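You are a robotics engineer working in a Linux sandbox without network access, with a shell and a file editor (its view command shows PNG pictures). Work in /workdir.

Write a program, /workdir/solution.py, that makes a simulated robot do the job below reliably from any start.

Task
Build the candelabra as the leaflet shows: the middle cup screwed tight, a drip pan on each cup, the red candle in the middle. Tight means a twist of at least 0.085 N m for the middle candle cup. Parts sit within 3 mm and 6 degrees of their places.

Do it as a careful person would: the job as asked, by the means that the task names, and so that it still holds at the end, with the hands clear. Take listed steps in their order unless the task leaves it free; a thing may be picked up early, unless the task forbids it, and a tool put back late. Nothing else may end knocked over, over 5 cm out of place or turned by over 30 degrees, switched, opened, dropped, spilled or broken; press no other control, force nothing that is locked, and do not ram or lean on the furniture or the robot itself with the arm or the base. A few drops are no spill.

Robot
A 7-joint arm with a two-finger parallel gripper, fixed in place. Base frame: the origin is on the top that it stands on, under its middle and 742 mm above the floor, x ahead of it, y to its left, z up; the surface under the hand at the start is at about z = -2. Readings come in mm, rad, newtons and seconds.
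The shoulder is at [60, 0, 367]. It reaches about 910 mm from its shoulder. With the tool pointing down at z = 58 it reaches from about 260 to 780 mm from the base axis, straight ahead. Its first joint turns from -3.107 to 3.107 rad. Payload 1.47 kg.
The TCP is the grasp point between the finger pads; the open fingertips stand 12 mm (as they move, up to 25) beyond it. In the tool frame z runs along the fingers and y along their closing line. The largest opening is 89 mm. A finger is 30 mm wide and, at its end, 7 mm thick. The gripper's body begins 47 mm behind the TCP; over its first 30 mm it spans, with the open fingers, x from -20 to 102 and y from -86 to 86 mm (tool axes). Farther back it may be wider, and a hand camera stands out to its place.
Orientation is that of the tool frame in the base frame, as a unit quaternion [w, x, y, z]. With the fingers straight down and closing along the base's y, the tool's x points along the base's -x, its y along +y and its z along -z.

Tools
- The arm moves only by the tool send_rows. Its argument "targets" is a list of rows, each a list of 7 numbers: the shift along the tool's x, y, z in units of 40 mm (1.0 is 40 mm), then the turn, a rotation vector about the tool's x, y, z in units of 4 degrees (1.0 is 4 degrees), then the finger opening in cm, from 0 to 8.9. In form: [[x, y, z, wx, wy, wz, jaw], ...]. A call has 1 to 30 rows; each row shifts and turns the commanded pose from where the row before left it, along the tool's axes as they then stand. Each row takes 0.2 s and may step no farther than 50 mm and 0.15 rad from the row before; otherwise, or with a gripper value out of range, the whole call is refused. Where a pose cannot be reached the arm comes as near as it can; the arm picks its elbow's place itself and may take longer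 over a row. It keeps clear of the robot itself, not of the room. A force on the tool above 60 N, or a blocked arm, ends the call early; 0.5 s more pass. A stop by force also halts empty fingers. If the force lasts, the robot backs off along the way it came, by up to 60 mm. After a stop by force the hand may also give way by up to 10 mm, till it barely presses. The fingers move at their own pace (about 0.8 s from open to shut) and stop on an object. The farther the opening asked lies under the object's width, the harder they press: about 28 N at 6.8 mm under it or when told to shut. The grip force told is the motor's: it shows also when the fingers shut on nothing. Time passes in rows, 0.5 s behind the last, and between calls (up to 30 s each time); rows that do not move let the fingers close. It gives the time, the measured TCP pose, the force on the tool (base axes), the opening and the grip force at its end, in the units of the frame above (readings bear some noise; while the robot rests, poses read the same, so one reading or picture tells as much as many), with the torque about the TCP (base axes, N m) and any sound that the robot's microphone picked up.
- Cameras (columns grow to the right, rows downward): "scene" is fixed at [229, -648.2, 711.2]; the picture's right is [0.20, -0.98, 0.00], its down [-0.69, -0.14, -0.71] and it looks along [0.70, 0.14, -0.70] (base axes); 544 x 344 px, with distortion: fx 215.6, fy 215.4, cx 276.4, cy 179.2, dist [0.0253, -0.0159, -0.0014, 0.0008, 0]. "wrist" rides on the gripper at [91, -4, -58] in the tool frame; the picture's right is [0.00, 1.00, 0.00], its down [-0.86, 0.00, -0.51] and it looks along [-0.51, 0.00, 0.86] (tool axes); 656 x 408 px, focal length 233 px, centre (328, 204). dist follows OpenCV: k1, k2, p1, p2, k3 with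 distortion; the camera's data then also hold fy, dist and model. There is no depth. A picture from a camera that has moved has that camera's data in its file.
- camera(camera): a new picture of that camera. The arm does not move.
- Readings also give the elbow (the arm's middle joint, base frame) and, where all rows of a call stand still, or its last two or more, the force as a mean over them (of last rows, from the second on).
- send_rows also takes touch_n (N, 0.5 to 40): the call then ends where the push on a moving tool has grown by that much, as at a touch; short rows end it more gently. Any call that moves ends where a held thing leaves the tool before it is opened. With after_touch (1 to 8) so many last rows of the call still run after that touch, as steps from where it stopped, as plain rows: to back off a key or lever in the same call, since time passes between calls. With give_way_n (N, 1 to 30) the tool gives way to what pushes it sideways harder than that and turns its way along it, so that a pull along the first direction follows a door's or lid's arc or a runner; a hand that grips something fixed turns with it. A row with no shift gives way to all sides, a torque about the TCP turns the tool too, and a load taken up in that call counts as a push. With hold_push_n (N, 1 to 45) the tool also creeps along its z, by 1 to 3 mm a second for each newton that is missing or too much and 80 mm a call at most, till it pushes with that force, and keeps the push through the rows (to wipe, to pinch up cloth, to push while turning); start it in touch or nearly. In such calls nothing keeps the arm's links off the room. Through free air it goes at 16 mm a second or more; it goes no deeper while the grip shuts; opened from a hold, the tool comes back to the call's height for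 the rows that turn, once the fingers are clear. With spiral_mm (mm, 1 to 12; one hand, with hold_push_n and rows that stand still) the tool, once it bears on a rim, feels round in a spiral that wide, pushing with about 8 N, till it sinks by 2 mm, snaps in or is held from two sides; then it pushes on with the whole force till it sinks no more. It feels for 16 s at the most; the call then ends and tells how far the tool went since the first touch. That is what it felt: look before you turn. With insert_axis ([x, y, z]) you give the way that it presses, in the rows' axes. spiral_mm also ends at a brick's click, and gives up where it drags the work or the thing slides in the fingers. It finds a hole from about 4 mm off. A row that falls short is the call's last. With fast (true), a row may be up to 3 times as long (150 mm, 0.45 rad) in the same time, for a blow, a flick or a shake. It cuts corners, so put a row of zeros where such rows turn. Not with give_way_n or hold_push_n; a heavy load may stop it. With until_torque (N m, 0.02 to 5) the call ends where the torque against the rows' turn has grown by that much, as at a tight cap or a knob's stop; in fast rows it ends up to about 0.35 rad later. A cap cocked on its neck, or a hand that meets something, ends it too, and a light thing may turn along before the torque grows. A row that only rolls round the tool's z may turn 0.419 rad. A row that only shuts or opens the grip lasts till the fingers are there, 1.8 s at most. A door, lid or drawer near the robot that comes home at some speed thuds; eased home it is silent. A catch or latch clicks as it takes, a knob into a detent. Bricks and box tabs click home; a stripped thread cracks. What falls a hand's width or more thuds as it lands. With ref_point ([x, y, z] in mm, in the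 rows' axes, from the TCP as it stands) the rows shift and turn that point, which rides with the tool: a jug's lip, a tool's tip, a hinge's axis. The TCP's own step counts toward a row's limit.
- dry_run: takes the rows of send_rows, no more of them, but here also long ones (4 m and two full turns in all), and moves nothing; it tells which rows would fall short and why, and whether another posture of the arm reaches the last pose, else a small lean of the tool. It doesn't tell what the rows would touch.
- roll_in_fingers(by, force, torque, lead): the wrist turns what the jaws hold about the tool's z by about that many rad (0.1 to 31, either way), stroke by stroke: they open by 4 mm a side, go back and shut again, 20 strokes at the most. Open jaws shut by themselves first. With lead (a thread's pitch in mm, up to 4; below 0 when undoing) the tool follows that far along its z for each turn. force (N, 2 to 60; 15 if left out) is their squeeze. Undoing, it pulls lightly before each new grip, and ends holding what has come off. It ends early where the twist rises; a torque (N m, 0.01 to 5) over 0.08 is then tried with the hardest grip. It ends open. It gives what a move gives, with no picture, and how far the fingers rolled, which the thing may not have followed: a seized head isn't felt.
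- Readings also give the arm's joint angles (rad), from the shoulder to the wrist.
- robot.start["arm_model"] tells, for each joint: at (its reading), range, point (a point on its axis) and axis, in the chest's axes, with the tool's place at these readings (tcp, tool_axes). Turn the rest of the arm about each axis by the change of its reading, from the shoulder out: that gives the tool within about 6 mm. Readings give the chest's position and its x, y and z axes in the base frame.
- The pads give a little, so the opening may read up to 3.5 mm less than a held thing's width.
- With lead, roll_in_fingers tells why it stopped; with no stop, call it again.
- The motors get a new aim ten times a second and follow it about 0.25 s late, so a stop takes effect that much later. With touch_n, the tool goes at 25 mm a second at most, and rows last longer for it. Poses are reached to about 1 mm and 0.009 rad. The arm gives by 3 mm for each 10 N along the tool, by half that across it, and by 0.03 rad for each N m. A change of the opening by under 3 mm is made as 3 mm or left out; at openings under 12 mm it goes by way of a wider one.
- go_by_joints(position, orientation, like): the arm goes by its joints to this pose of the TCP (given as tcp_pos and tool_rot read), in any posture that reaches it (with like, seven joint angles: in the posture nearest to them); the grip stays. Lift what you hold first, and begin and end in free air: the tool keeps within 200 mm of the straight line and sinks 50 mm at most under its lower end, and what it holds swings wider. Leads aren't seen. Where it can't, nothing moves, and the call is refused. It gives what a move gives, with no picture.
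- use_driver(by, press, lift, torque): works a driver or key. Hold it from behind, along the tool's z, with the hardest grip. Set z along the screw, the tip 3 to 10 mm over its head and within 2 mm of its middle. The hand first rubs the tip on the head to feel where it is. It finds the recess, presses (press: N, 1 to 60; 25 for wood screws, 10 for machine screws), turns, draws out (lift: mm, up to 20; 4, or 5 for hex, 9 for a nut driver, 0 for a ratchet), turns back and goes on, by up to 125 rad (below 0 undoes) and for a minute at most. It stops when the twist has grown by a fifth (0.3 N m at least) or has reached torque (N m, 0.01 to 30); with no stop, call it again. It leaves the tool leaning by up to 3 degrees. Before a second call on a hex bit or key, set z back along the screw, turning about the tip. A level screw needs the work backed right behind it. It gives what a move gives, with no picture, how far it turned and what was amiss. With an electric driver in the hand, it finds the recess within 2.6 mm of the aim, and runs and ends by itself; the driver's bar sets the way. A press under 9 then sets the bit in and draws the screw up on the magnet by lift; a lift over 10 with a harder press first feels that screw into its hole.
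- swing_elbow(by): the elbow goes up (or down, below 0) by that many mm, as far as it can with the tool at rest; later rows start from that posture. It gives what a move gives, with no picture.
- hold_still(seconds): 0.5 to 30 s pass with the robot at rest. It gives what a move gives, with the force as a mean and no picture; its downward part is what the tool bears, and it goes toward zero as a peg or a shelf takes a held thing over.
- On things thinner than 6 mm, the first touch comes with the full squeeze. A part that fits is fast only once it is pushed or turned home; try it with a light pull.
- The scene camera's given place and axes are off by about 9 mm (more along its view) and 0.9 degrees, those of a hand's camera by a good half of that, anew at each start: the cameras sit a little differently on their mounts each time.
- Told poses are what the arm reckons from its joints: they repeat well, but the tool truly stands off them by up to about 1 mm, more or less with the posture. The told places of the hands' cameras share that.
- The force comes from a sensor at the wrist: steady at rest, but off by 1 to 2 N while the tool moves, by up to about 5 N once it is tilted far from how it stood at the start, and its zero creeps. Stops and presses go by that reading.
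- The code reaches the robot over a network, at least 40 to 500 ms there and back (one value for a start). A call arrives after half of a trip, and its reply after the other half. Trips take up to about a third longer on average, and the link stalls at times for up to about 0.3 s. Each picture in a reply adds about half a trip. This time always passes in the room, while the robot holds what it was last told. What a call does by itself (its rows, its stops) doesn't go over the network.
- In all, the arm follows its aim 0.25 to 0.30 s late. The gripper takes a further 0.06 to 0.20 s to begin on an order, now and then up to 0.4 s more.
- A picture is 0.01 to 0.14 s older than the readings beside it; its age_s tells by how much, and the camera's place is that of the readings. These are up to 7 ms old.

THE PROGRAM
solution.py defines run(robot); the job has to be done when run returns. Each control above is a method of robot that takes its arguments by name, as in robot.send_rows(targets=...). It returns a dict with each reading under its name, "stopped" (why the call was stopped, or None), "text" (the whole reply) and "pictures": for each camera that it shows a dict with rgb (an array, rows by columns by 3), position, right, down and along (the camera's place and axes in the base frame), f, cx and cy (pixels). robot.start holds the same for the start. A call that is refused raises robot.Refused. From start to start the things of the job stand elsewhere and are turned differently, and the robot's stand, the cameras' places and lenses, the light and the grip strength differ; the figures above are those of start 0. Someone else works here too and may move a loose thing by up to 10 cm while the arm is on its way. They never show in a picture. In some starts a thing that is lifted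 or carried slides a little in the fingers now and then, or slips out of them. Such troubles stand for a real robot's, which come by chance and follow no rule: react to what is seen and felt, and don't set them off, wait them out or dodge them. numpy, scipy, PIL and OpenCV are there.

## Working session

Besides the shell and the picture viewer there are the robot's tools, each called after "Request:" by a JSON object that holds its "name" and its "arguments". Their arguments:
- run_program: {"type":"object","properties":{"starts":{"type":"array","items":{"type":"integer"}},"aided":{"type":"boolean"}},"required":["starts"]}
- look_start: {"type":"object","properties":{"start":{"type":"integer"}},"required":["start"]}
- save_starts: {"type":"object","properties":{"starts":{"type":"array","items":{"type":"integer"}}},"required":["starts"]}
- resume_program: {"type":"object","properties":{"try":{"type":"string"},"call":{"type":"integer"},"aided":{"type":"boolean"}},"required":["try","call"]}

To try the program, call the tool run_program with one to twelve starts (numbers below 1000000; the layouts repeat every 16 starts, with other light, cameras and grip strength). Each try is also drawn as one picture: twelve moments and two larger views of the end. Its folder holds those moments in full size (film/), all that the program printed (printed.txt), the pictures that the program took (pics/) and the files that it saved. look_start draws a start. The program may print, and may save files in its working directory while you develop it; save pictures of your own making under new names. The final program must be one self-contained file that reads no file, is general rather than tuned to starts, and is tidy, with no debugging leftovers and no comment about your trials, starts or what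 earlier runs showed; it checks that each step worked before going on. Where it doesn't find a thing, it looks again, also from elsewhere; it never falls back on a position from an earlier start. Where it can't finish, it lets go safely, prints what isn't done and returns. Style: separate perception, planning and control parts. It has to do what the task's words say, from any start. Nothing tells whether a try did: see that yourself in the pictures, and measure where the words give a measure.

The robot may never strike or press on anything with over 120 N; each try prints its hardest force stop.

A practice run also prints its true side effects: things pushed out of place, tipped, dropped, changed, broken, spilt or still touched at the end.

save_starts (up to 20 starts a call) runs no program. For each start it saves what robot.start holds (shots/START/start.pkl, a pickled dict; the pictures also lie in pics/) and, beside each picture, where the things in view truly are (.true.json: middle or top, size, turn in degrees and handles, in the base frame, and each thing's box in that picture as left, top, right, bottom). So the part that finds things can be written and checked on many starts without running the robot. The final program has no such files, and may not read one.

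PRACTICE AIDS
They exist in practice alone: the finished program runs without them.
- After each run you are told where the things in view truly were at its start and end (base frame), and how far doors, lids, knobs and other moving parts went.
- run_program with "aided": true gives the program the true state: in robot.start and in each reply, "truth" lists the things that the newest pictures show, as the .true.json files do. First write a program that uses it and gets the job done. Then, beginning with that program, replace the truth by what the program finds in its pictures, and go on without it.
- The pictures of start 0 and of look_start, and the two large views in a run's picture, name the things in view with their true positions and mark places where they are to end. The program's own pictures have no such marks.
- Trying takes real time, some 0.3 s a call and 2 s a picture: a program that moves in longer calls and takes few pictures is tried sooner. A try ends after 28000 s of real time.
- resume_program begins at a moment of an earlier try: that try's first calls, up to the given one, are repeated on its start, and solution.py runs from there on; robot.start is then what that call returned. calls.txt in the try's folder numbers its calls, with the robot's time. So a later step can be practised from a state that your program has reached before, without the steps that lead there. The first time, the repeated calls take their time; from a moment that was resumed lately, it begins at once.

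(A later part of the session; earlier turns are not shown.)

View /workdir/dev/m_scene0.png

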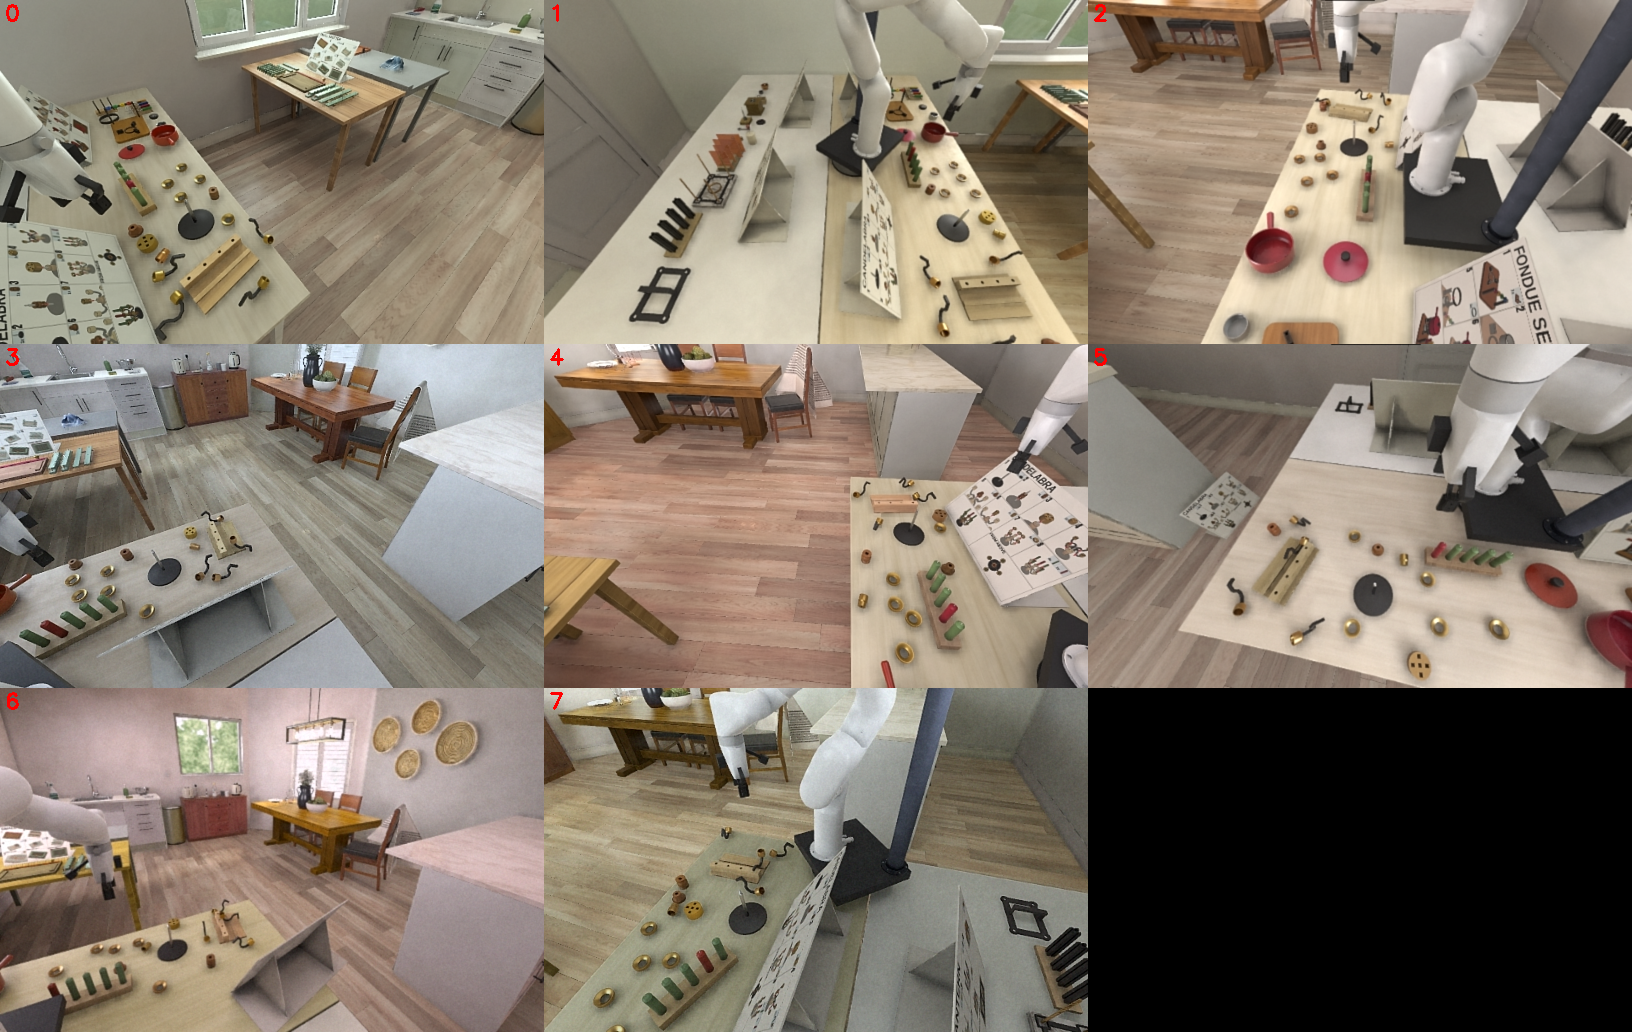

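View /workdir/dev/m_wrist0.png

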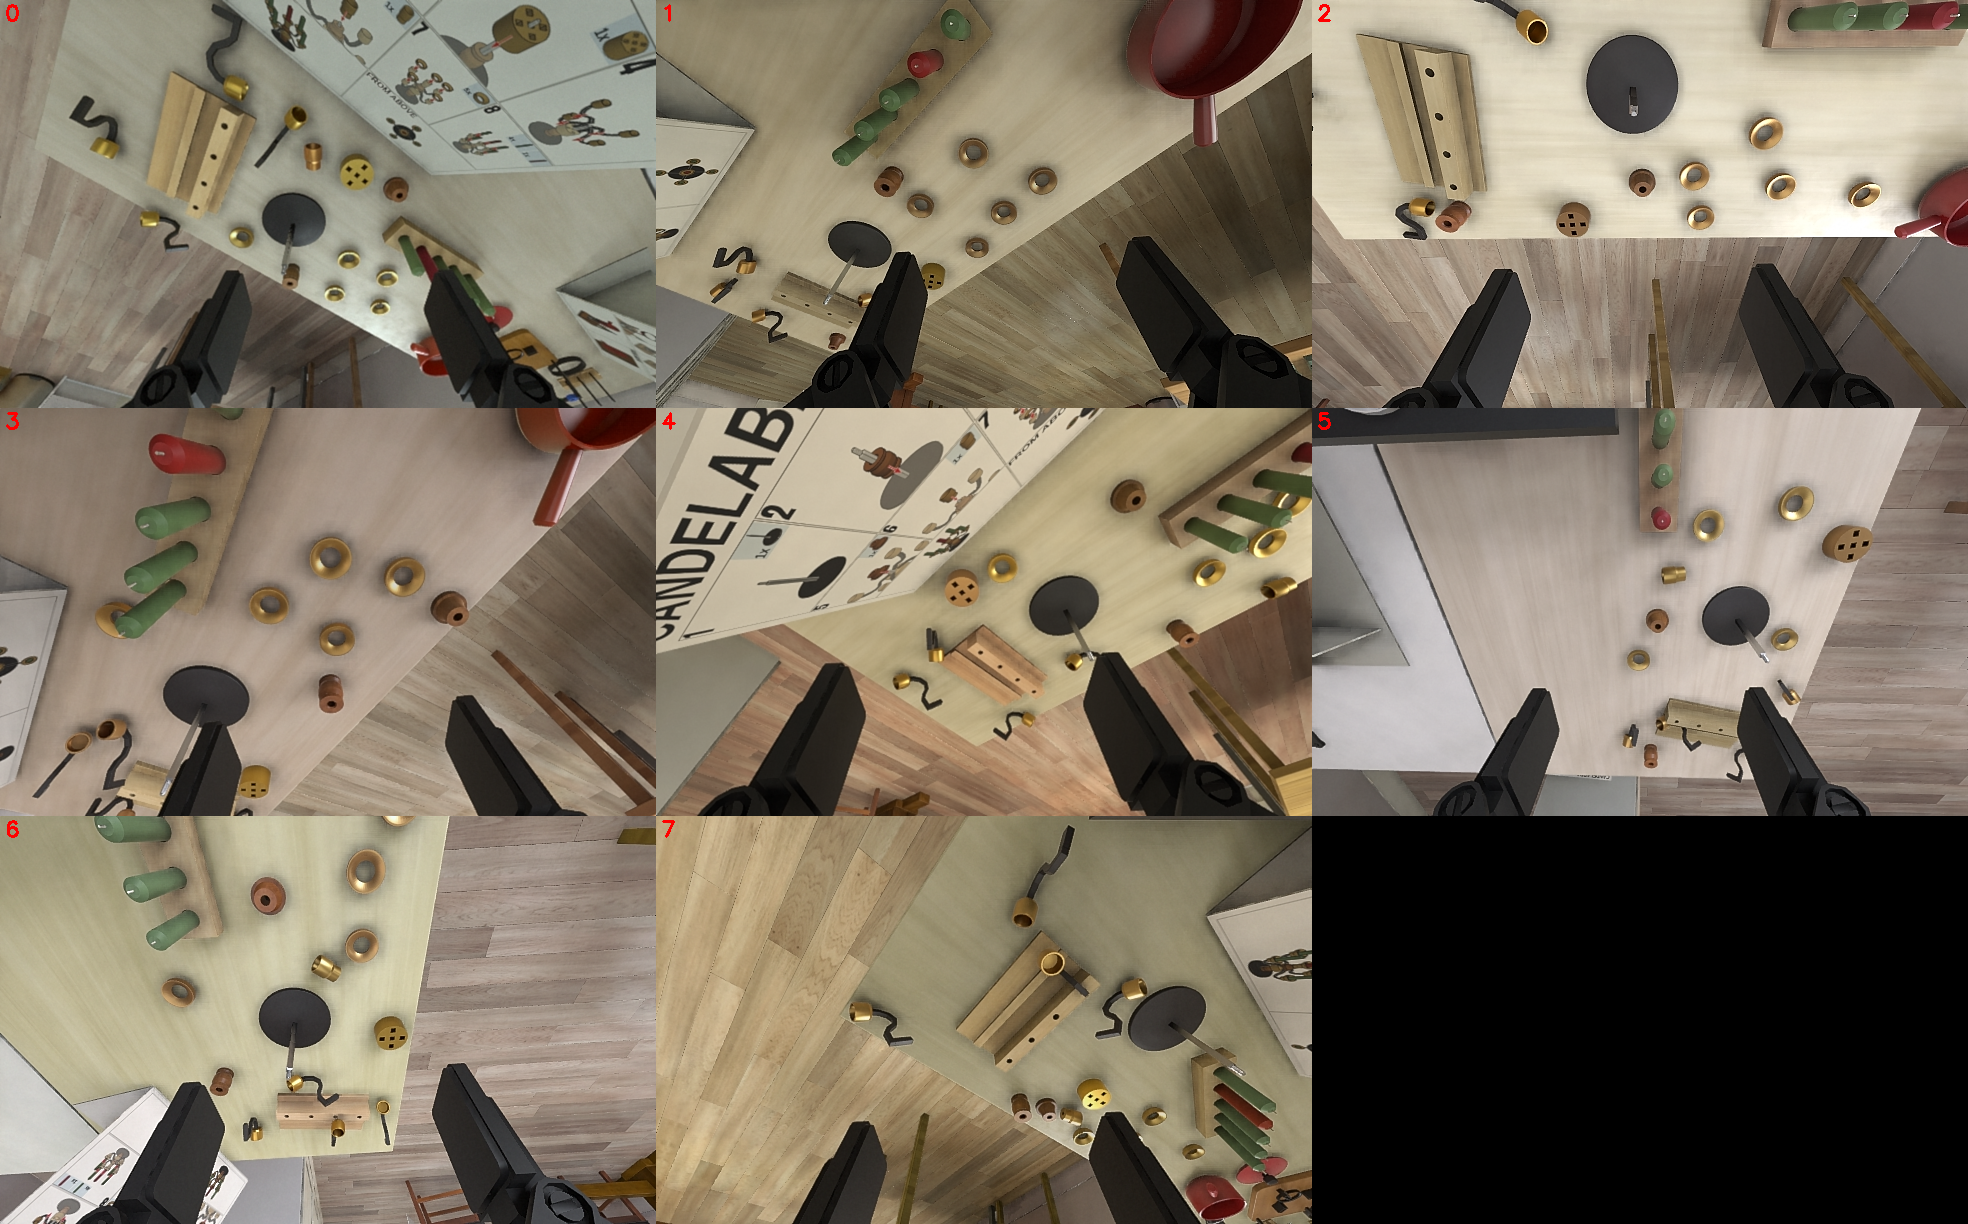

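View /workdir/dev/m_scene1.png

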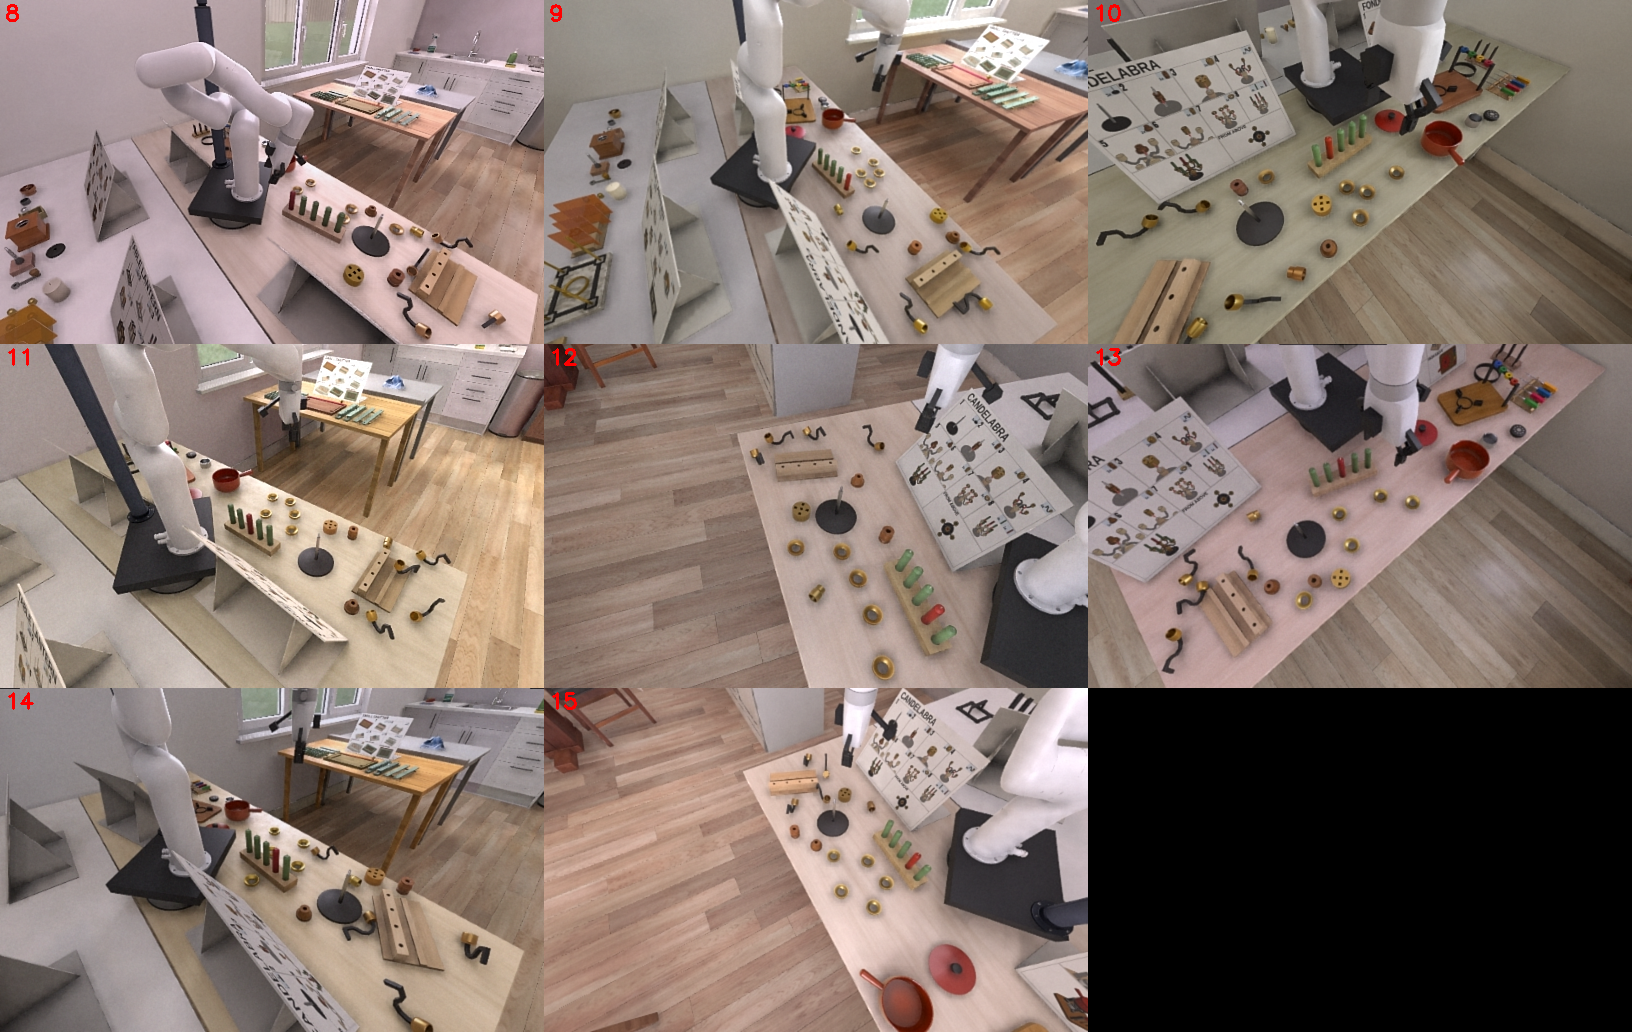

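View /workdir/dev/m_wrist1.png

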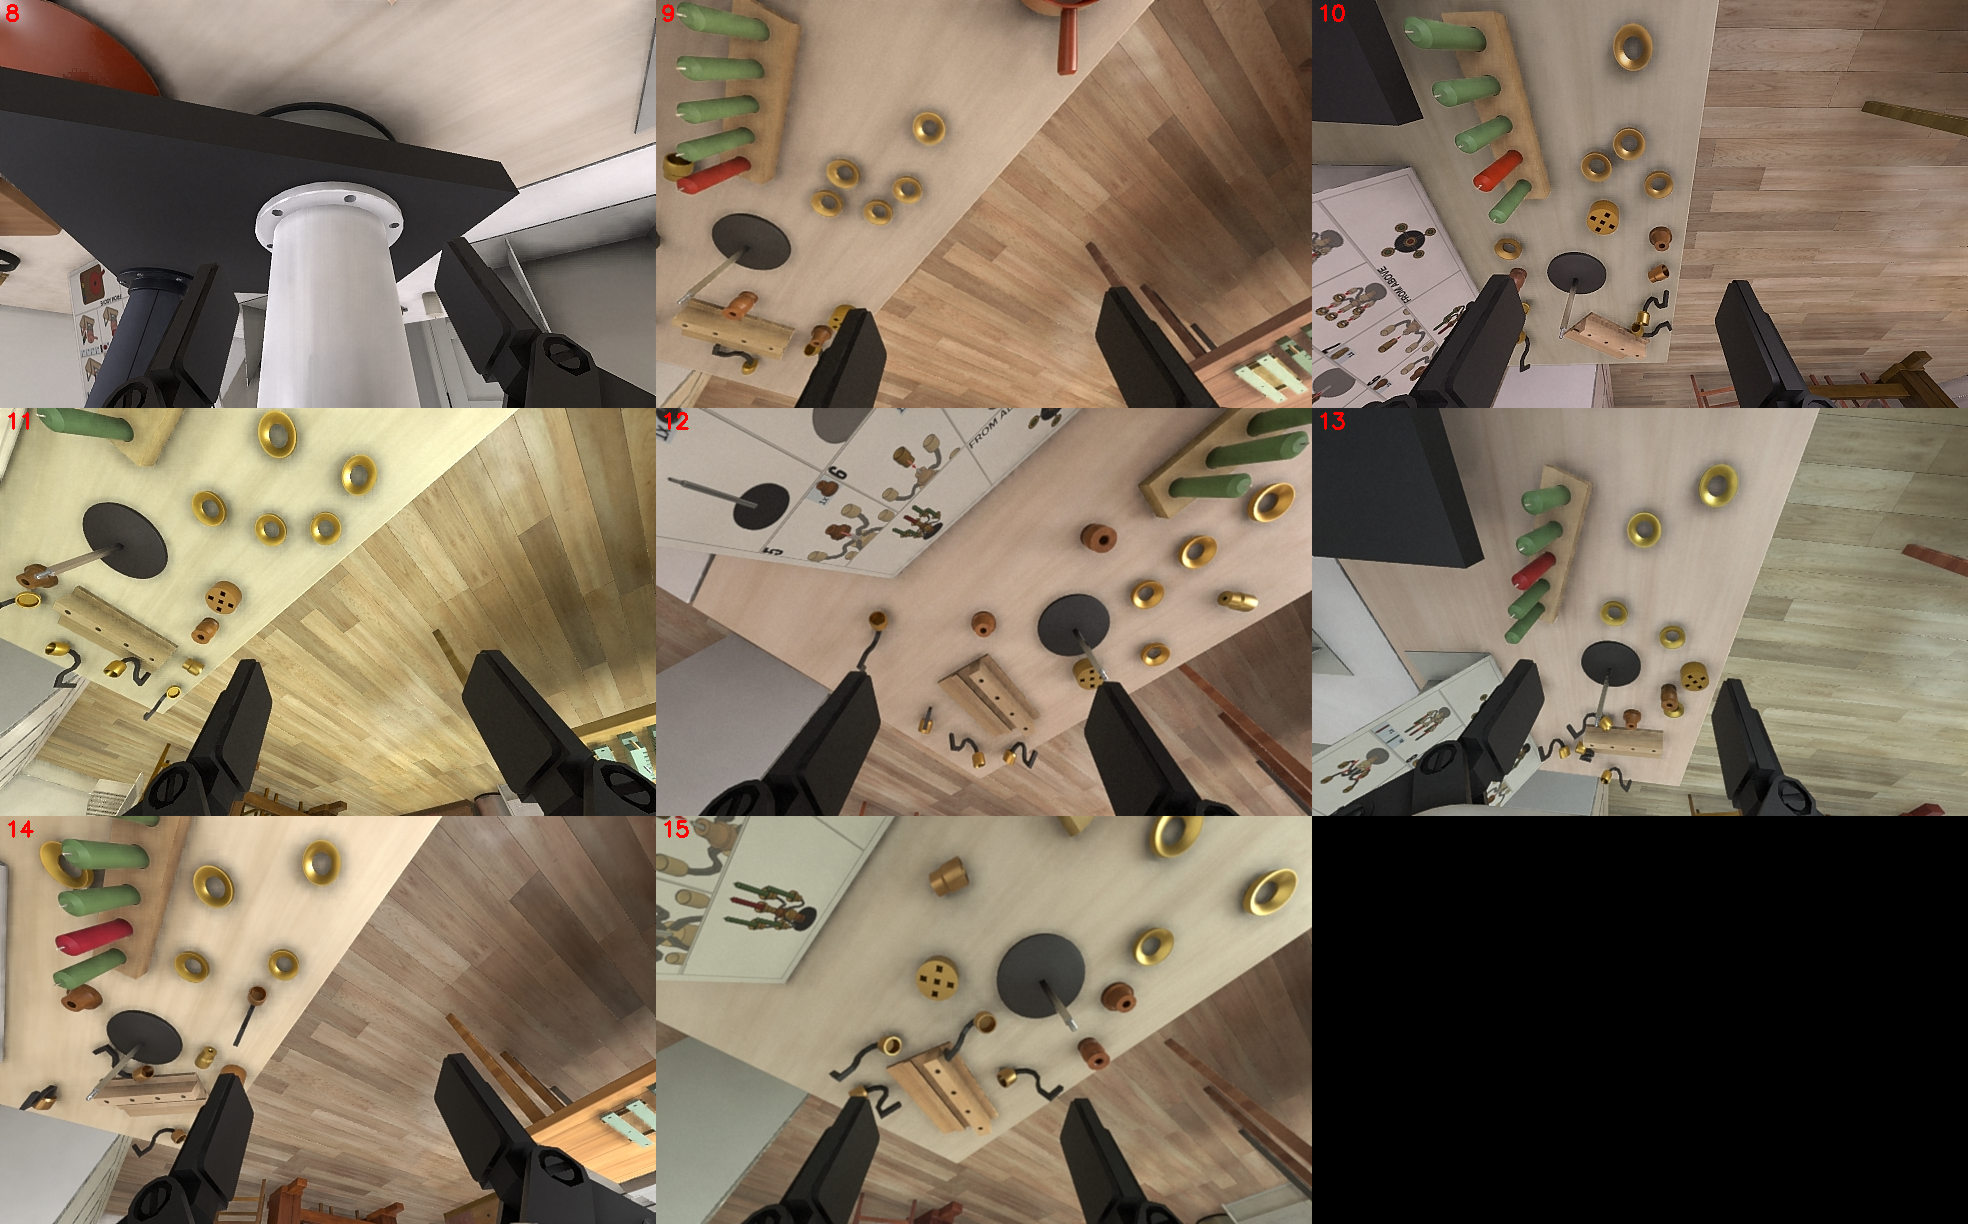

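```bash
cd /workdir; python3 -c "import matplotlib; print(matplotlib.__version__)"; pip list 2>/dev/null | head -50; which gcc g++ cc; free -g; cat > dev/lay.py <<'E'
import json,pickle,cv2,numpy as np
ims=[]
for s in range(16):
    d=pickle.load(open(f'/workdir/shots/{s}/start.pkl','rb'))
    T={}
    for c in ['scene','wrist']:
        for t in json.load(open(f'/workdir/shots/{s}/pics/000_{c}.true.json'))['things']:
            T[(t['name'],tuple(t['centre']))]=t
    im=np.full((300,440,3),255,np.uint8)
    P=lambda x,y:(int(220-y/4),int(260-x/4))
    cv2.circle(im,P(0,0),195,(200,200,200));cv2.circle(im,P(0,0),65,(200,200,200))
    col={'brass hub':(0,200,255),'candelabra foot':(0,0,0),'candle arm':(255,0,0),'drip pan':(0,150,150),'flanged wooden collar':(0,0,255),'green candle':(0,200,0),'wooden column':(200,0,200)}
    o=[]
    for k,t in T.items():
        x,y,z=t['centre']
        cv2.circle(im,P(x,y),int(t['size'][0]/8),col[t['name']],-1 if t['name']!='candle arm' else 1)
        if t['name']=='candle arm': o.append((int(np.hypot(x,y)),t['tilt'],z))
        if t['name']=='candelabra foot': f=t
    print(s,'foot',f['centre'],int(np.hypot(*f['centre'][:2])),f['size'],f['foot_top_z'],o,'maxr',max((int(np.hypot(*t['centre'][:2])),t['name']) for t in T.values()),'minr',min((int(np.hypot(*t['centre'][:2])),t['name']) for t in T.values()),[(t['name'],t['tilt']) for t in T.values() if t['tilt'] and t['name']!='candle arm'])
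    cv2.drawMarker(im,P(*d['tcp_pos'][:2]),(0,0,0))
    cv2.putText(im,str(s),(5,20),0,0.7,(0,0,255),2);cv2.rectangle(im,(0,0),(439,299),0)
    ims.append(im)
cv2.imwrite('dev/lay.png',np.vstack([np.hstack(ims[i*4:i*4+4]) for i in range(4)]))
E
python3 dev/lay.py
```

```text
               total        used        free      shared  buff/cache   available
Mem:               3           0           3           0           0           3
Swap:              0           0           0
0 foot [608.0, -259.0, 72.0] 660 [134.0, 134.0, 149.0] [-2.0, 147.0] [(685, 52, 32.0), (502, 52, 32.0), (796, 52, 32.0), (456, 90, 9.0)] maxr (884, 'drip pan') minr (456, 'candle arm') []
1 foot [508.0, -61.0, 59.0] 511 [116.0, 116.0, 129.0] [-6.0, 123.0] [(682, 52, 24.0), (576, 52, 24.0), (791, 52, 24.0), (690, 52, 24.0)] maxr (867, 'flanged wooden collar') minr (265, 'green candle') []
2 foot [325.0, -273.0, 61.0] 424 [116.0, 116.0, 129.0] [-3.0, 125.0] [(677, 20, 23.0), (746, 52, 26.0), (807, 90, 6.0), (476, 52, 26.0)] maxr (807, 'candle arm') minr (253, 'green candle') []
3 foot [509.0, 61.0, 63.0] 512 [124.0, 124.0, 138.0] [-6.0, 132.0] [(743, 3, 29.0), (580, 52, 25.0), (830, 52, 25.0), (607, 52, 25.0)] maxr (830, 'candle arm') minr (255, 'green candle') []
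4 foot [577.0, -192.0, 64.0] 608 [122.0, 122.0, 135.0] [-4.0, 132.0] [(907, 52, 27.0), (698, 52, 27.0), (756, 52, 27.0), (875, 52, 27.0)] maxr (907, 'candle arm') minr (325, 'green candle') []
5 foot [393.0, 397.0, 56.0] 558 [115.0, 115.0, 128.0] [-8.0, 120.0] [(891, 52, 21.0), (704, 52, 21.0), (745, 52, 21.0), (714, 52, 29.0)] maxr (891, 'candle arm') minr (267, 'green candle') []
6 foot [457.0, 360.0, 66.0] 581 [119.0, 119.0, 133.0] [0.0, 133.0] [(890, 52, 30.0), (838, 8, 39.0), (707, 52, 30.0), (757, 52, 30.0)] maxr (890, 'candle arm') minr (299, 'green candle') []
7 foot [389.0, 87.0, 61.0] 398 [123.0, 123.0, 137.0] [-7.0, 130.0] [(351, 52, 24.0), (524, 52, 24.0), (242, 52, 24.0), (313, 2, 33.0)] maxr (815, 'drip pan') minr (242, 'candle arm') []
8 foot [539.0, -79.0, 68.0] 544 [130.0, 130.0, 145.0] [-4.0, 141.0] [(812, 52, 29.0), (852, 52, 29.0), (683, 52, 29.0), (669, 52, 29.0)] maxr (852, 'candle arm') minr (285, 'green candle') []
9 foot [461.0, 29.0, 57.0] 461 [116.0, 116.0, 129.0] [-7.0, 122.0] [(770, 52, 22.0), (762, 90, 5.0), (640, 52, 22.0), (448, 52, 22.0)] maxr (770, 'candle arm') minr (254, 'green candle') []
10 foot [473.0, 346.0, 62.0] 586 [126.0, 126.0, 140.0] [-8.0, 133.0] [(852, 90, 2.0), (761, 52, 24.0), (754, 20, 21.0), (647, 52, 24.0)] maxr (852, 'candle arm') minr (276, 'green candle') []
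11 foot [455.0, -108.0, 68.0] 467 [123.0, 123.0, 137.0] [-1.0, 136.0] [(752, 4, 33.0), (853, 52, 30.0), (786, 52, 30.0), (658, 52, 30.0)] maxr (853, 'candle arm') minr (246, 'green candle') []
12 foot [558.0, -4.0, 66.0] 558 [121.0, 121.0, 134.0] [-1.0, 133.0] [(874, 52, 30.0), (883, 20, 26.0), (680, 52, 30.0), (816, 52, 30.0)] maxr (883, 'candle arm') minr (293, 'green candle') []
13 foot [376.0, 361.0, 60.0] 521 [123.0, 123.0, 137.0] [-8.0, 129.0] [(777, 91, 2.0), (713, 52, 23.0), (897, 20, 20.0), (632, 52, 23.0)] maxr (897, 'candle arm') minr (310, 'green candle') []
14 foot [523.0, -1.0, 73.0] 523 [134.0, 134.0, 149.0] [-1.0, 148.0] [(836, 52, 33.0), (691, 52, 33.0), (525, 52, 33.0), (581, 90, 10.0)] maxr (836, 'candle arm') minr (240, 'drip pan') []
15 foot [542.0, 10.0, 61.0] 542 [124.0, 124.0, 138.0] [-9.0, 130.0] [(630, 20, 19.0), (796, 52, 23.0), (708, 52, 23.0), (712, 52, 23.0)] maxr (796, 'candle arm') minr (249, 'green candle') []Traceback (most recent call last):
  File "<string>", line 1, in <module>
    import matplotlib; print(matplotlib.__version__)
    ^^^^^^^^^^^^^^^^^
ModuleNotFoundError: No module named 'matplotlib'
which: no gcc in (/usr/local/sbin:/usr/local/bin:/usr/sbin:/usr/bin:/sbin:/bin)
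which: no g++ in (/usr/local/sbin:/usr/local/bin:/usr/sbin:/usr/bin:/sbin:/bin)
which: no cc in (/usr/local/sbin:/usr/local/bin:/usr/sbin:/usr/bin:/sbin:/bin)
```

View /workdir/dev/lay.png

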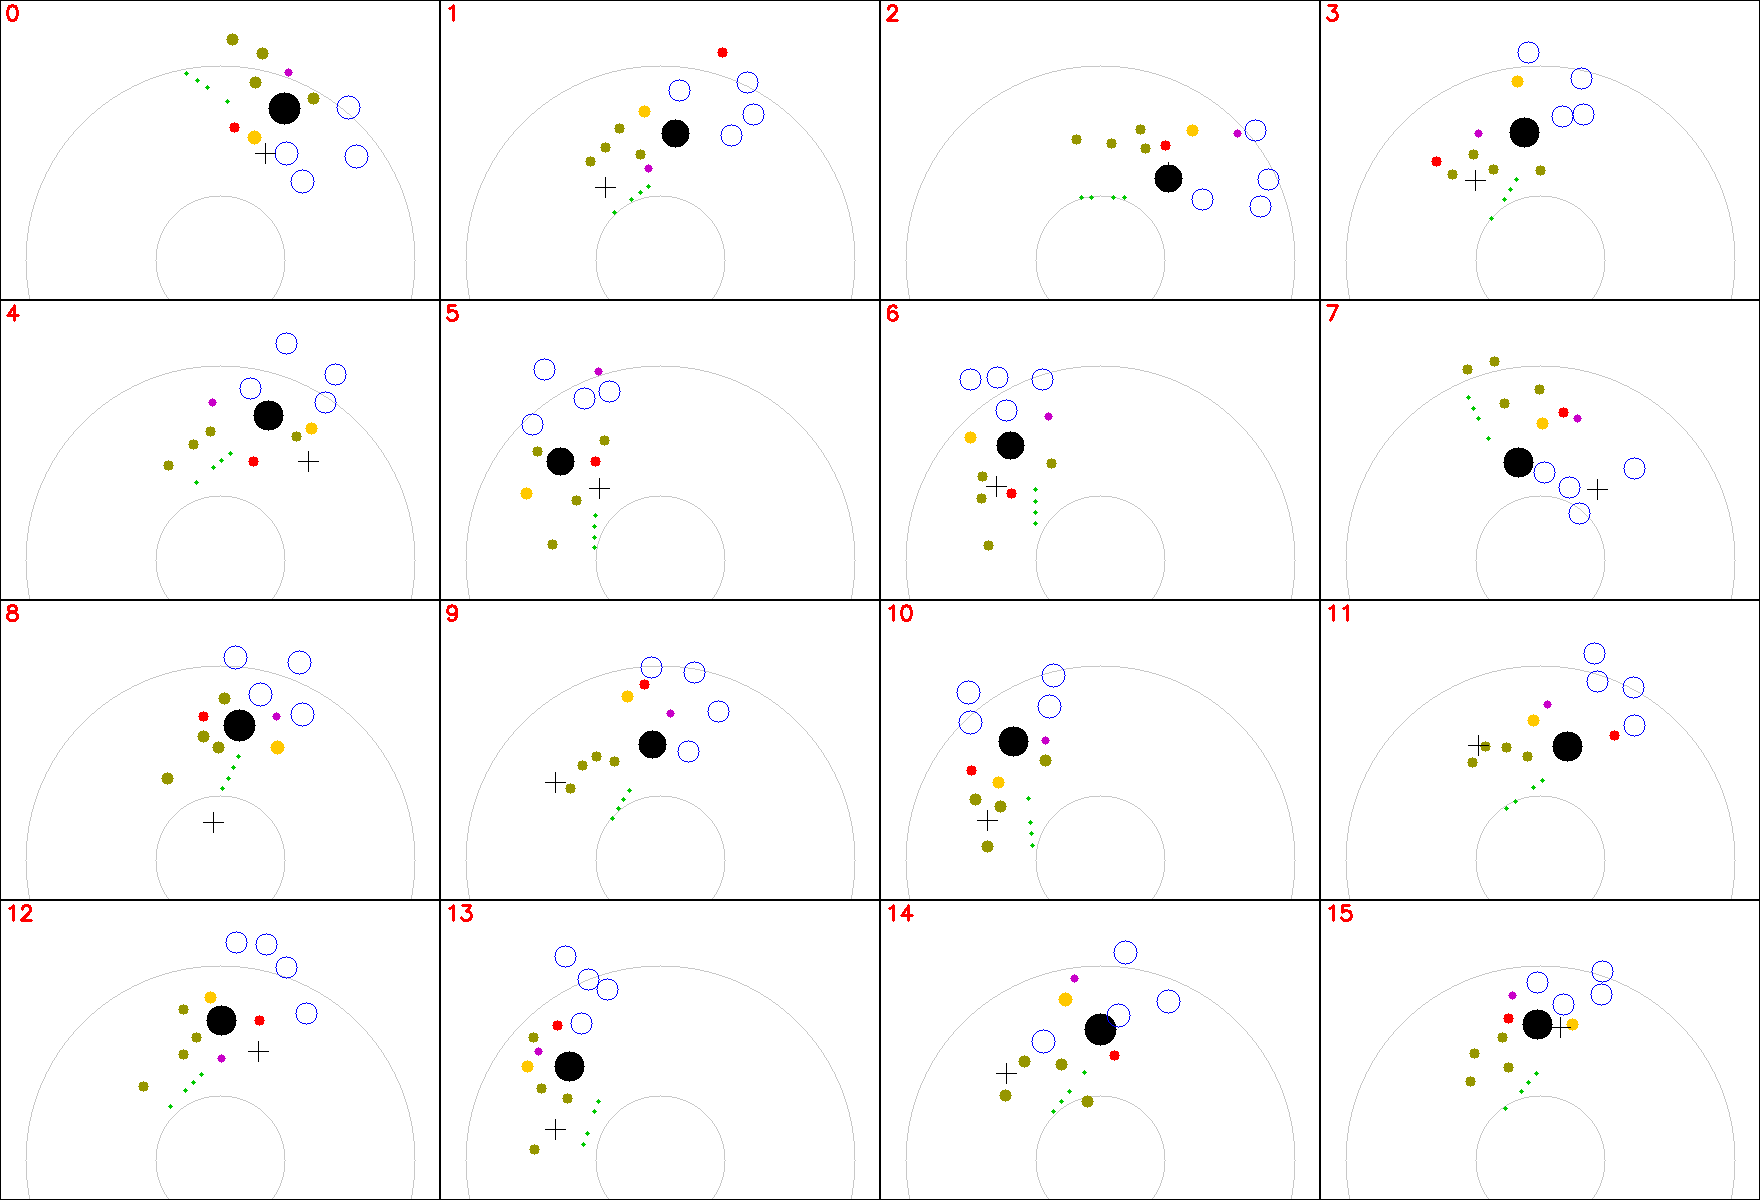

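```bash
cd /workdir; cat > dev/base.py <<'E'
import numpy as np, pickle, os, time
from scipy.spatial.transform import Rotation as Rot
def quat_to_R(q): return Rot.from_quat([q[1],q[2],q[3],q[0]]).as_matrix()
def R_to_quat(R):
    q=Rot.from_matrix(R).as_quat(); return [float(q[3]),float(q[0]),float(q[1]),float(q[2])]
def unit(v): v=np.asarray(v,float); return v/np.linalg.norm(v)
def Rz(a): return Rot.from_rotvec([0,0,a]).as_matrix()
DOWN=np.diag([-1.,1,-1])
class H:
    def __init__(s,robot):
        s.r=robot; s.take(robot.start); s.jaw=8.9; s.log=[]
        w=robot.start['pictures']['wrist'] if 'wrist' in robot.start.get('pictures',{}) else robot.camera(camera='wrist')['pictures']['wrist']
        s.cp=s.R.T@(w['position']-s.p); s.cR=s.R.T@np.array([w['right'],w['down'],w['along']]).T
    def take(s,o):
        s.o=o
        if 'tcp_pos' in o: s.p=np.array(o['tcp_pos'],float); s.R=quat_to_R(o['tool_rot'])
        return o
    def move(s,p,R=None,jaw=None,step=45,**k):
        if R is None: R=s.R
        if jaw is not None: s.jaw=jaw
        p=np.array(p,float); w=Rot.from_matrix(s.R.T@R).as_rotvec()
        n=int(max(1,np.ceil(np.linalg.norm(p-s.p)/step),np.ceil(np.linalg.norm(w)/0.14)))
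        rows=[];Rc=s.R
        for i in range(n):
            rows.append([*(Rc.T@(p-s.p)/n/40),*(np.degrees(w)/n/4),s.jaw]); Rc=Rc@Rot.from_rotvec(w/n).as_matrix()
        rows=[[float(x) for x in r] for r in rows]
        for i in range(0,n,30):
            o=s.take(s.r.send_rows(targets=rows[i:i+30],**k))
            if o['stopped']: print('STOP',o['stopped']); break
        return o
    def go(s,p,R,like=None):
        k={} if like is None else {'like':list(map(float,like))}
        return s.take(s.r.go_by_joints(position=list(map(float,p)),orientation=R_to_quat(R),**k))
    def campose(s,eye,target,up=(0,0,1)):
        a=unit(np.array(target)-eye); r=unit(np.cross(a,up)); d=np.cross(a,r)
        R=np.array([r,d,a]).T@s.cR.T
        return np.array(eye)-R@s.cp,R
    def shot(s,tag='',cam='wrist'):
        o=s.r.camera(camera=cam); s.log.append((tag,dict(s.o,pictures=None),o)); return o
    def save(s): pickle.dump(s.log,open('log.pkl','wb'))
E
cat > dev/e1.py <<'E'
def run(robot):
    print(os.getcwd(), os.listdir('.'), os.path.exists('/workdir/dev'), os.cpu_count())
    print([m for m in dir(robot) if not m.startswith('_')])
    h=H(robot)
    print(h.cp,h.cR)
    print(robot.start.get('truth'))
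    t=time.time()
    o=h.move(h.p+[60,0,40]); print(o['text'], list(o.keys()), list(o['pictures'].keys()),time.time()-t)
    t=time.time();o=h.shot(); print(o['text'],list(o.keys()),time.time()-t)
    o=robot.dry_run(targets=[[-20,0,0,0,0,0,8.9]]); print(o)
    for yaw in (200,):
        R=Rz(np.radians(yaw))@DOWN
        o=h.go([520,-100,330],R); print(o['text'])
        h.shot()
    h.shot(cam='scene')
    h.save()
E
cat dev/base.py dev/e1.py > solution.py
```

```text
(no output)
```

Request:
{"name": "run_program", "arguments": {"starts": [12], "aided": true}}

```text
start 12: the program ran to its end; ended at 7 s after 6 calls; force stops 0; side effects: none; picture: runs/003_start12/film.png
truly, at the start (base frame, mm): candelabra foot middle [558.0, -4.0, 66.0], turned -127.0 degrees; wooden column middle [407.0, -6.0, 20.0], turned 53.0 degrees; brass hub middle [649.0, 40.0, 13.0], turned -76.0 degrees; candle arm middle [872.0, -67.0, 30.0], turned -34.0 degrees; candle arm middle [864.0, -184.0, 26.0], turned 47.0 degrees; candle arm middle [587.0, -344.0, 30.0], turned 161.0 degrees; candle arm middle [772.0, -265.0, 30.0], turned -14.0 degrees; flanged wooden collar middle [557.0, -158.0, 14.0], turned 94.0 degrees; drip pan middle [491.0, 96.0, 6.0], turned -20.0 degrees; green candle middle [280.0, 137.0, 57.0], turned -56.0 degrees; drip pan middle [423.0, 145.0, 6.0], turned 73.0 degrees; green candle middle [312.0, 105.0, 57.0], turned -7.0 degrees; drip pan middle [294.0, 306.0, 6.0], turned 52.0 degrees; green candle middle [216.0, 199.0, 57.0], turned -180.0 degrees; drip pan middle [604.0, 148.0, 6.0], turned 76.0 degrees; green candle middle [344.0, 74.0, 57.0], turned -67.0 degrees
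truly, at the end (base frame, mm): candelabra foot middle [558.0, -4.0, 66.0], turned -127.0 degrees; wooden column middle [407.0, -6.0, 20.0], turned 53.0 degrees; brass hub middle [649.0, 40.0, 13.0], turned -76.0 degrees; candle arm middle [872.0, -67.0, 30.0], turned -34.0 degrees; candle arm middle [864.0, -184.0, 26.0], turned 47.0 degrees; candle arm middle [587.0, -344.0, 30.0], turned 161.0 degrees; candle arm middle [772.0, -265.0, 30.0], turned -14.0 degrees; flanged wooden collar middle [557.0, -158.0, 14.0], turned 94.0 degrees; drip pan middle [491.0, 96.0, 6.0], turned -20.0 degrees; green candle middle [280.0, 137.0, 57.0], turned -56.0 degrees; drip pan middle [423.0, 145.0, 6.0], turned 73.0 degrees; green candle middle [312.0, 105.0, 57.0], turned -7.0 degrees; drip pan middle [294.0, 306.0, 6.0], turned 52.0 degrees; green candle middle [216.0, 199.0, 57.0], turned -180.0 degrees; drip pan middle [604.0, 148.0, 6.0], turned 76.0 degrees; green candle middle [344.0, 74.0, 57.0], turned -67.0 degrees
27.0, 'tilt': 0, 'foot_top_z': [-1.0, 133.0]}, {'name': 'wooden column', 'centre': [407.0, -6.0, 20.0], 'size': [34.0, 34.0, 42.0], 'yaw': 53.0, 'tilt': 0, 'foot_top_z': [-1.0, 41.0]}, {'name': 'brass hub', 'centre': [649.0, 40.0, 13.0], 'size': [53.0, 53.0, 28.0], 'yaw': -76.0, 'tilt': 0, 'foot_top_z': [-1.0, 27.0]}, {'name': 'candle arm', 'centre': [872.0, -67.0, 30.0], 'size': [92.0, 28.0, 60.0], 'yaw': -34.0, 'tilt': 52, 'foot_top_z': [-25.0, 85.0]}, {'name': 'candle arm', 'centre': [864.0, -184.0, 26.0], 'size': [92.0, 28.0, 60.0], 'yaw': 47.0, 'tilt': 20, 'foot_top_z': [-18.0, 70.0]}, {'name': 'candle arm', 'centre': [587.0, -344.0, 30.0], 'size': [92.0, 28.0, 60.0], 'yaw': 161.0, 'tilt': 52, 'foot_top_z': [-25.0, 85.0]}, {'name': 'candle arm', 'centre':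 [772.0, -265.0, 30.0], 'size': [92.0, 28.0, 60.0], 'yaw': -14.0, 'tilt': 52, 'foot_top_z': [-25.0, 85.0]}, {'name': 'flanged wooden collar', 'centre': [557.0, -158.0, 14.0], 'size': [43.0, 43.0, 29.0], 'yaw': 94.0, 'tilt': 0, 'foot_top_z': [-1.0, 28.0]}, {'name': 'drip pan', 'centre': [491.0, 96.0, 6.0], 'size': [46.0, 46.0, 15.0], 'yaw': -20.0, 'tilt': 0, 'foot_top_z': [-1.0, 14.0]}, {'name': 'green candle', 'centre': [280.0, 137.0, 57.0], 'size': [21.0, 21.0, 107.0], 'yaw': -56.0, 'tilt': 0, 'foot_top_z': [4.0, 111.0]}, {'name': 'drip pan', 'centre': [423.0, 145.0, 6.0], 'size': [46.0, 46.0, 15.0], 'yaw': 73.0, 'tilt': 0, 'foot_top_z': [-1.0, 14.0]}, {'name': 'green candle', 'centre': [312.0, 105.0, 57.0], 'size': [21.0, 21.0, 107.0], 'yaw': -7.0, 'tilt': 0, 'foot_top_z': [4.0, 111.0]}, {'name': 'drip pan', 'centre': [294.0, 306.0, 6.0], 'size': [46.0, 46.0, 15.0], 'yaw': 52.0, 'tilt': 0, 'foot_top_z': [-1.0, 14.0]}, {'name': 'green candle', 'centre': [216.0, 199.0, 57.0], 'size': [21.0, 21.0, 107.0], 'yaw': -180.0, 'tilt': 0, 'foot_top_z': [4.0, 111.0]}, {'name': 'drip pan', 'centre': [604.0, 148.0, 6.0], 'size': [46.0, 46.0, 15.0], 'yaw': 76.0, 'tilt': 0, 'foot_top_z': [-1.0, 14.0]}, {'name': 'green candle', 'centre': [344.0, 74.0, 57.0], 'size': [21.0, 21.0, 107.0], 'yaw': -67.0, 'tilt': 0, 'foot_top_z': [4.0, 111.0]}], 'pictures': {}}
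clock: 6.5
tcp_pos: [520.6, -100.0, 329.9]
tool_rot: [0.0, 0.984, 0.175, -0.001]
ft_force: [0.1, 0.0, -0.1]
torque: [0.0, 0.03, 0.0]
gripper_width: 88.9
gripper_force: 0.0
joint angles: [-0.661, 0.007, 0.449, 2.026, -0.005, 1.11, -0.562]
elbow: [112.9, -12.1, 660.0]
chest position: [0.0, -0.1, 367.2]
chest axes: [[1.0, 0.0, 0.0], [0.0, 1.0, 0.0], [0.0, 0.0, 1.0]]
```

```bash
cd /workdir; ls -R runs/003_start12; cut -c1-700 runs/003_start12/printed.txt; cat runs/003_start12/calls.txt | cut -c1-200; ls
```

```text
runs/003_start12:
calls.txt
film
film.png
log.pkl
pics
printed.txt
solution.py

runs/003_start12/film:
00_0s.png
01_0s.png
02_6s.png
03_6s.png
04_6s.png
05_6s.png
06_7s.png
07_7s.png
08_7s.png
09_7s.png
10_7s.png
11_7s.png

runs/003_start12/pics:
000_scene.json
000_scene.png
000_wrist.json
000_wrist.png
002_wrist.json
002_wrist.png
006_wrist.json
006_wrist.png
007_scene.json
007_scene.png
/workdir/runs/003_start12 ['.link', 'solution.py', 'printed.txt', 'pics'] True 2
['Refused', 'start']
[ 88.97522605  -2.12477395 -62.47395045] [[ 0.03634453 -0.8912049  -0.45211709]
 [ 0.99914453  0.0418951  -0.00251709]
 [ 0.02122911 -0.45160319  0.89191283]]
[{'name': 'candelabra foot', 'centre': [558.0, -4.0, 66.0], 'size': [121.0, 121.0, 134.0], 'yaw': -127.0, 'tilt': 0, 'foot_top_z': [-1.0, 133.0]}, {'name': 'wooden column', 'centre': [407.0, -6.0, 20.0], 'size': [34.0, 34.0, 42.0], 'yaw': 53.0, 'tilt': 0, 'foot_top_z': [-1.0, 41.0]}, {'name': 'brass hub', 'centre': [649.0, 40.0, 13.0], 'size': [53.0, 53.0, 28.0], 'yaw': -76.0, 'tilt': 0, 'foot_top_z': [-1.0, 27.0]}, {'name': 'candle arm', 'centre': [872.0, -67.0, 30.0], 'size': [92.0, 28.0, 60.0], 'yaw': -34.0, 'tilt': 52, 'foot_top_z': [-25.0, 85.0]}, {'name': 'candle arm', 'centre': [864.0, -184.0, 26.0], 'size': [92.0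, 28.0, 60.0], 'yaw': 47.0, 'tilt': 20, 'foot_top_z': [-18.0, 70.0]}, {'
clock: 1.1
tcp_pos: [495.9, -154.9, 339.8]
tool_rot: [-0.001, -0.001, 1.0, -0.001]
ft_force: [0.2, -0.2, -0.1]
torque: [0.03, 0.01, 0.0]
gripper_width: 88.9
gripper_force: 0.1
joint angles: [-0.843, -0.035, 0.497, 2.039, 0.016, 1.133, 2.787]
elbow: [103.0, -10.0, 661.1]
joints allow a turn about the tool's z of: [0.175, -5.76]
chest position: [0.0, -0.1, 367.2]
chest axes: [[1.0, 0.0, 0.0], [0.0, 1.0, 0.0], [0.0, 0.0, 1.0]] ['stopped', 'text', 'clock', 'tcp_pos', 'tool_rot', 'ft_force', 'torque', 'gripper_width', 'gripper_force', 'joint angles', 'elbow', "joints allow a turn about the tool's z of", 'chest position', 'chest axes', 'truth', 'pictures'] [] 0.5352144241333008
taken ['stopped', 'text', 'taken', 'truth', 'pictures'] 0.6341311931610107
{'stopped': None, 'text': 'would fall short: row 1 (row 1: the arm is stretched; short by 567.0 mm and 0.0 rad; no clear posture reaches the last pose from here)', 'would fall short': 'row 1 (row 1: the arm is stretched; short by 567.0 mm and 0.0 rad; no clear posture reaches the last pose from here)', 'truth': [{'name': 'candelabra foot', 'centre': [558.0, -4.0, 66.0], 'size': [121.0, 121.0, 134.0], 'yaw': -127.0, 'tilt': 0, 'foot_top_z': [-1.0, 133.0]}, {'name': 'wooden column', 'centre': [407.0, -6.0, 20.0], 'size': [34.0, 34.0, 42.0], 'yaw': 53.0, 'tilt': 0, 'foot_top_z': [-1.0, 41.0]}, {'name': 'brass hub', 'centre': [649.0, 40.0, 13.0], 'size': [53.0, 53.0, 28.0], 'yaw': -76.0, 'tilt':
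clock: 6.5
tcp_pos: [520.6, -100.0, 329.9]
tool_rot: [0.0, 0.984, 0.175, -0.001]
ft_force: [0.1, 0.0, -0.1]
torque: [0.0, 0.03, 0.0]
gripper_width: 88.9
gripper_force: 0.0
joint angles: [-0.661, 0.007, 0.449, 2.026, -0.005, 1.11, -0.562]
elbow: [112.9, -12.1, 660.0]
chest position: [0.0, -0.1, 367.2]
chest axes: [[1.0, 0.0, 0.0], [0.0, 1.0, 0.0], [0.0, 0.0, 1.0]]
1 1.1 s send_rows
2 1.4 s camera
3 1.7 s dry_run
4 6.5 s go_by_joints
5 6.8 s camera
6 7.2 s camera
dev
pics
runs
shots
solution.py
start0
```

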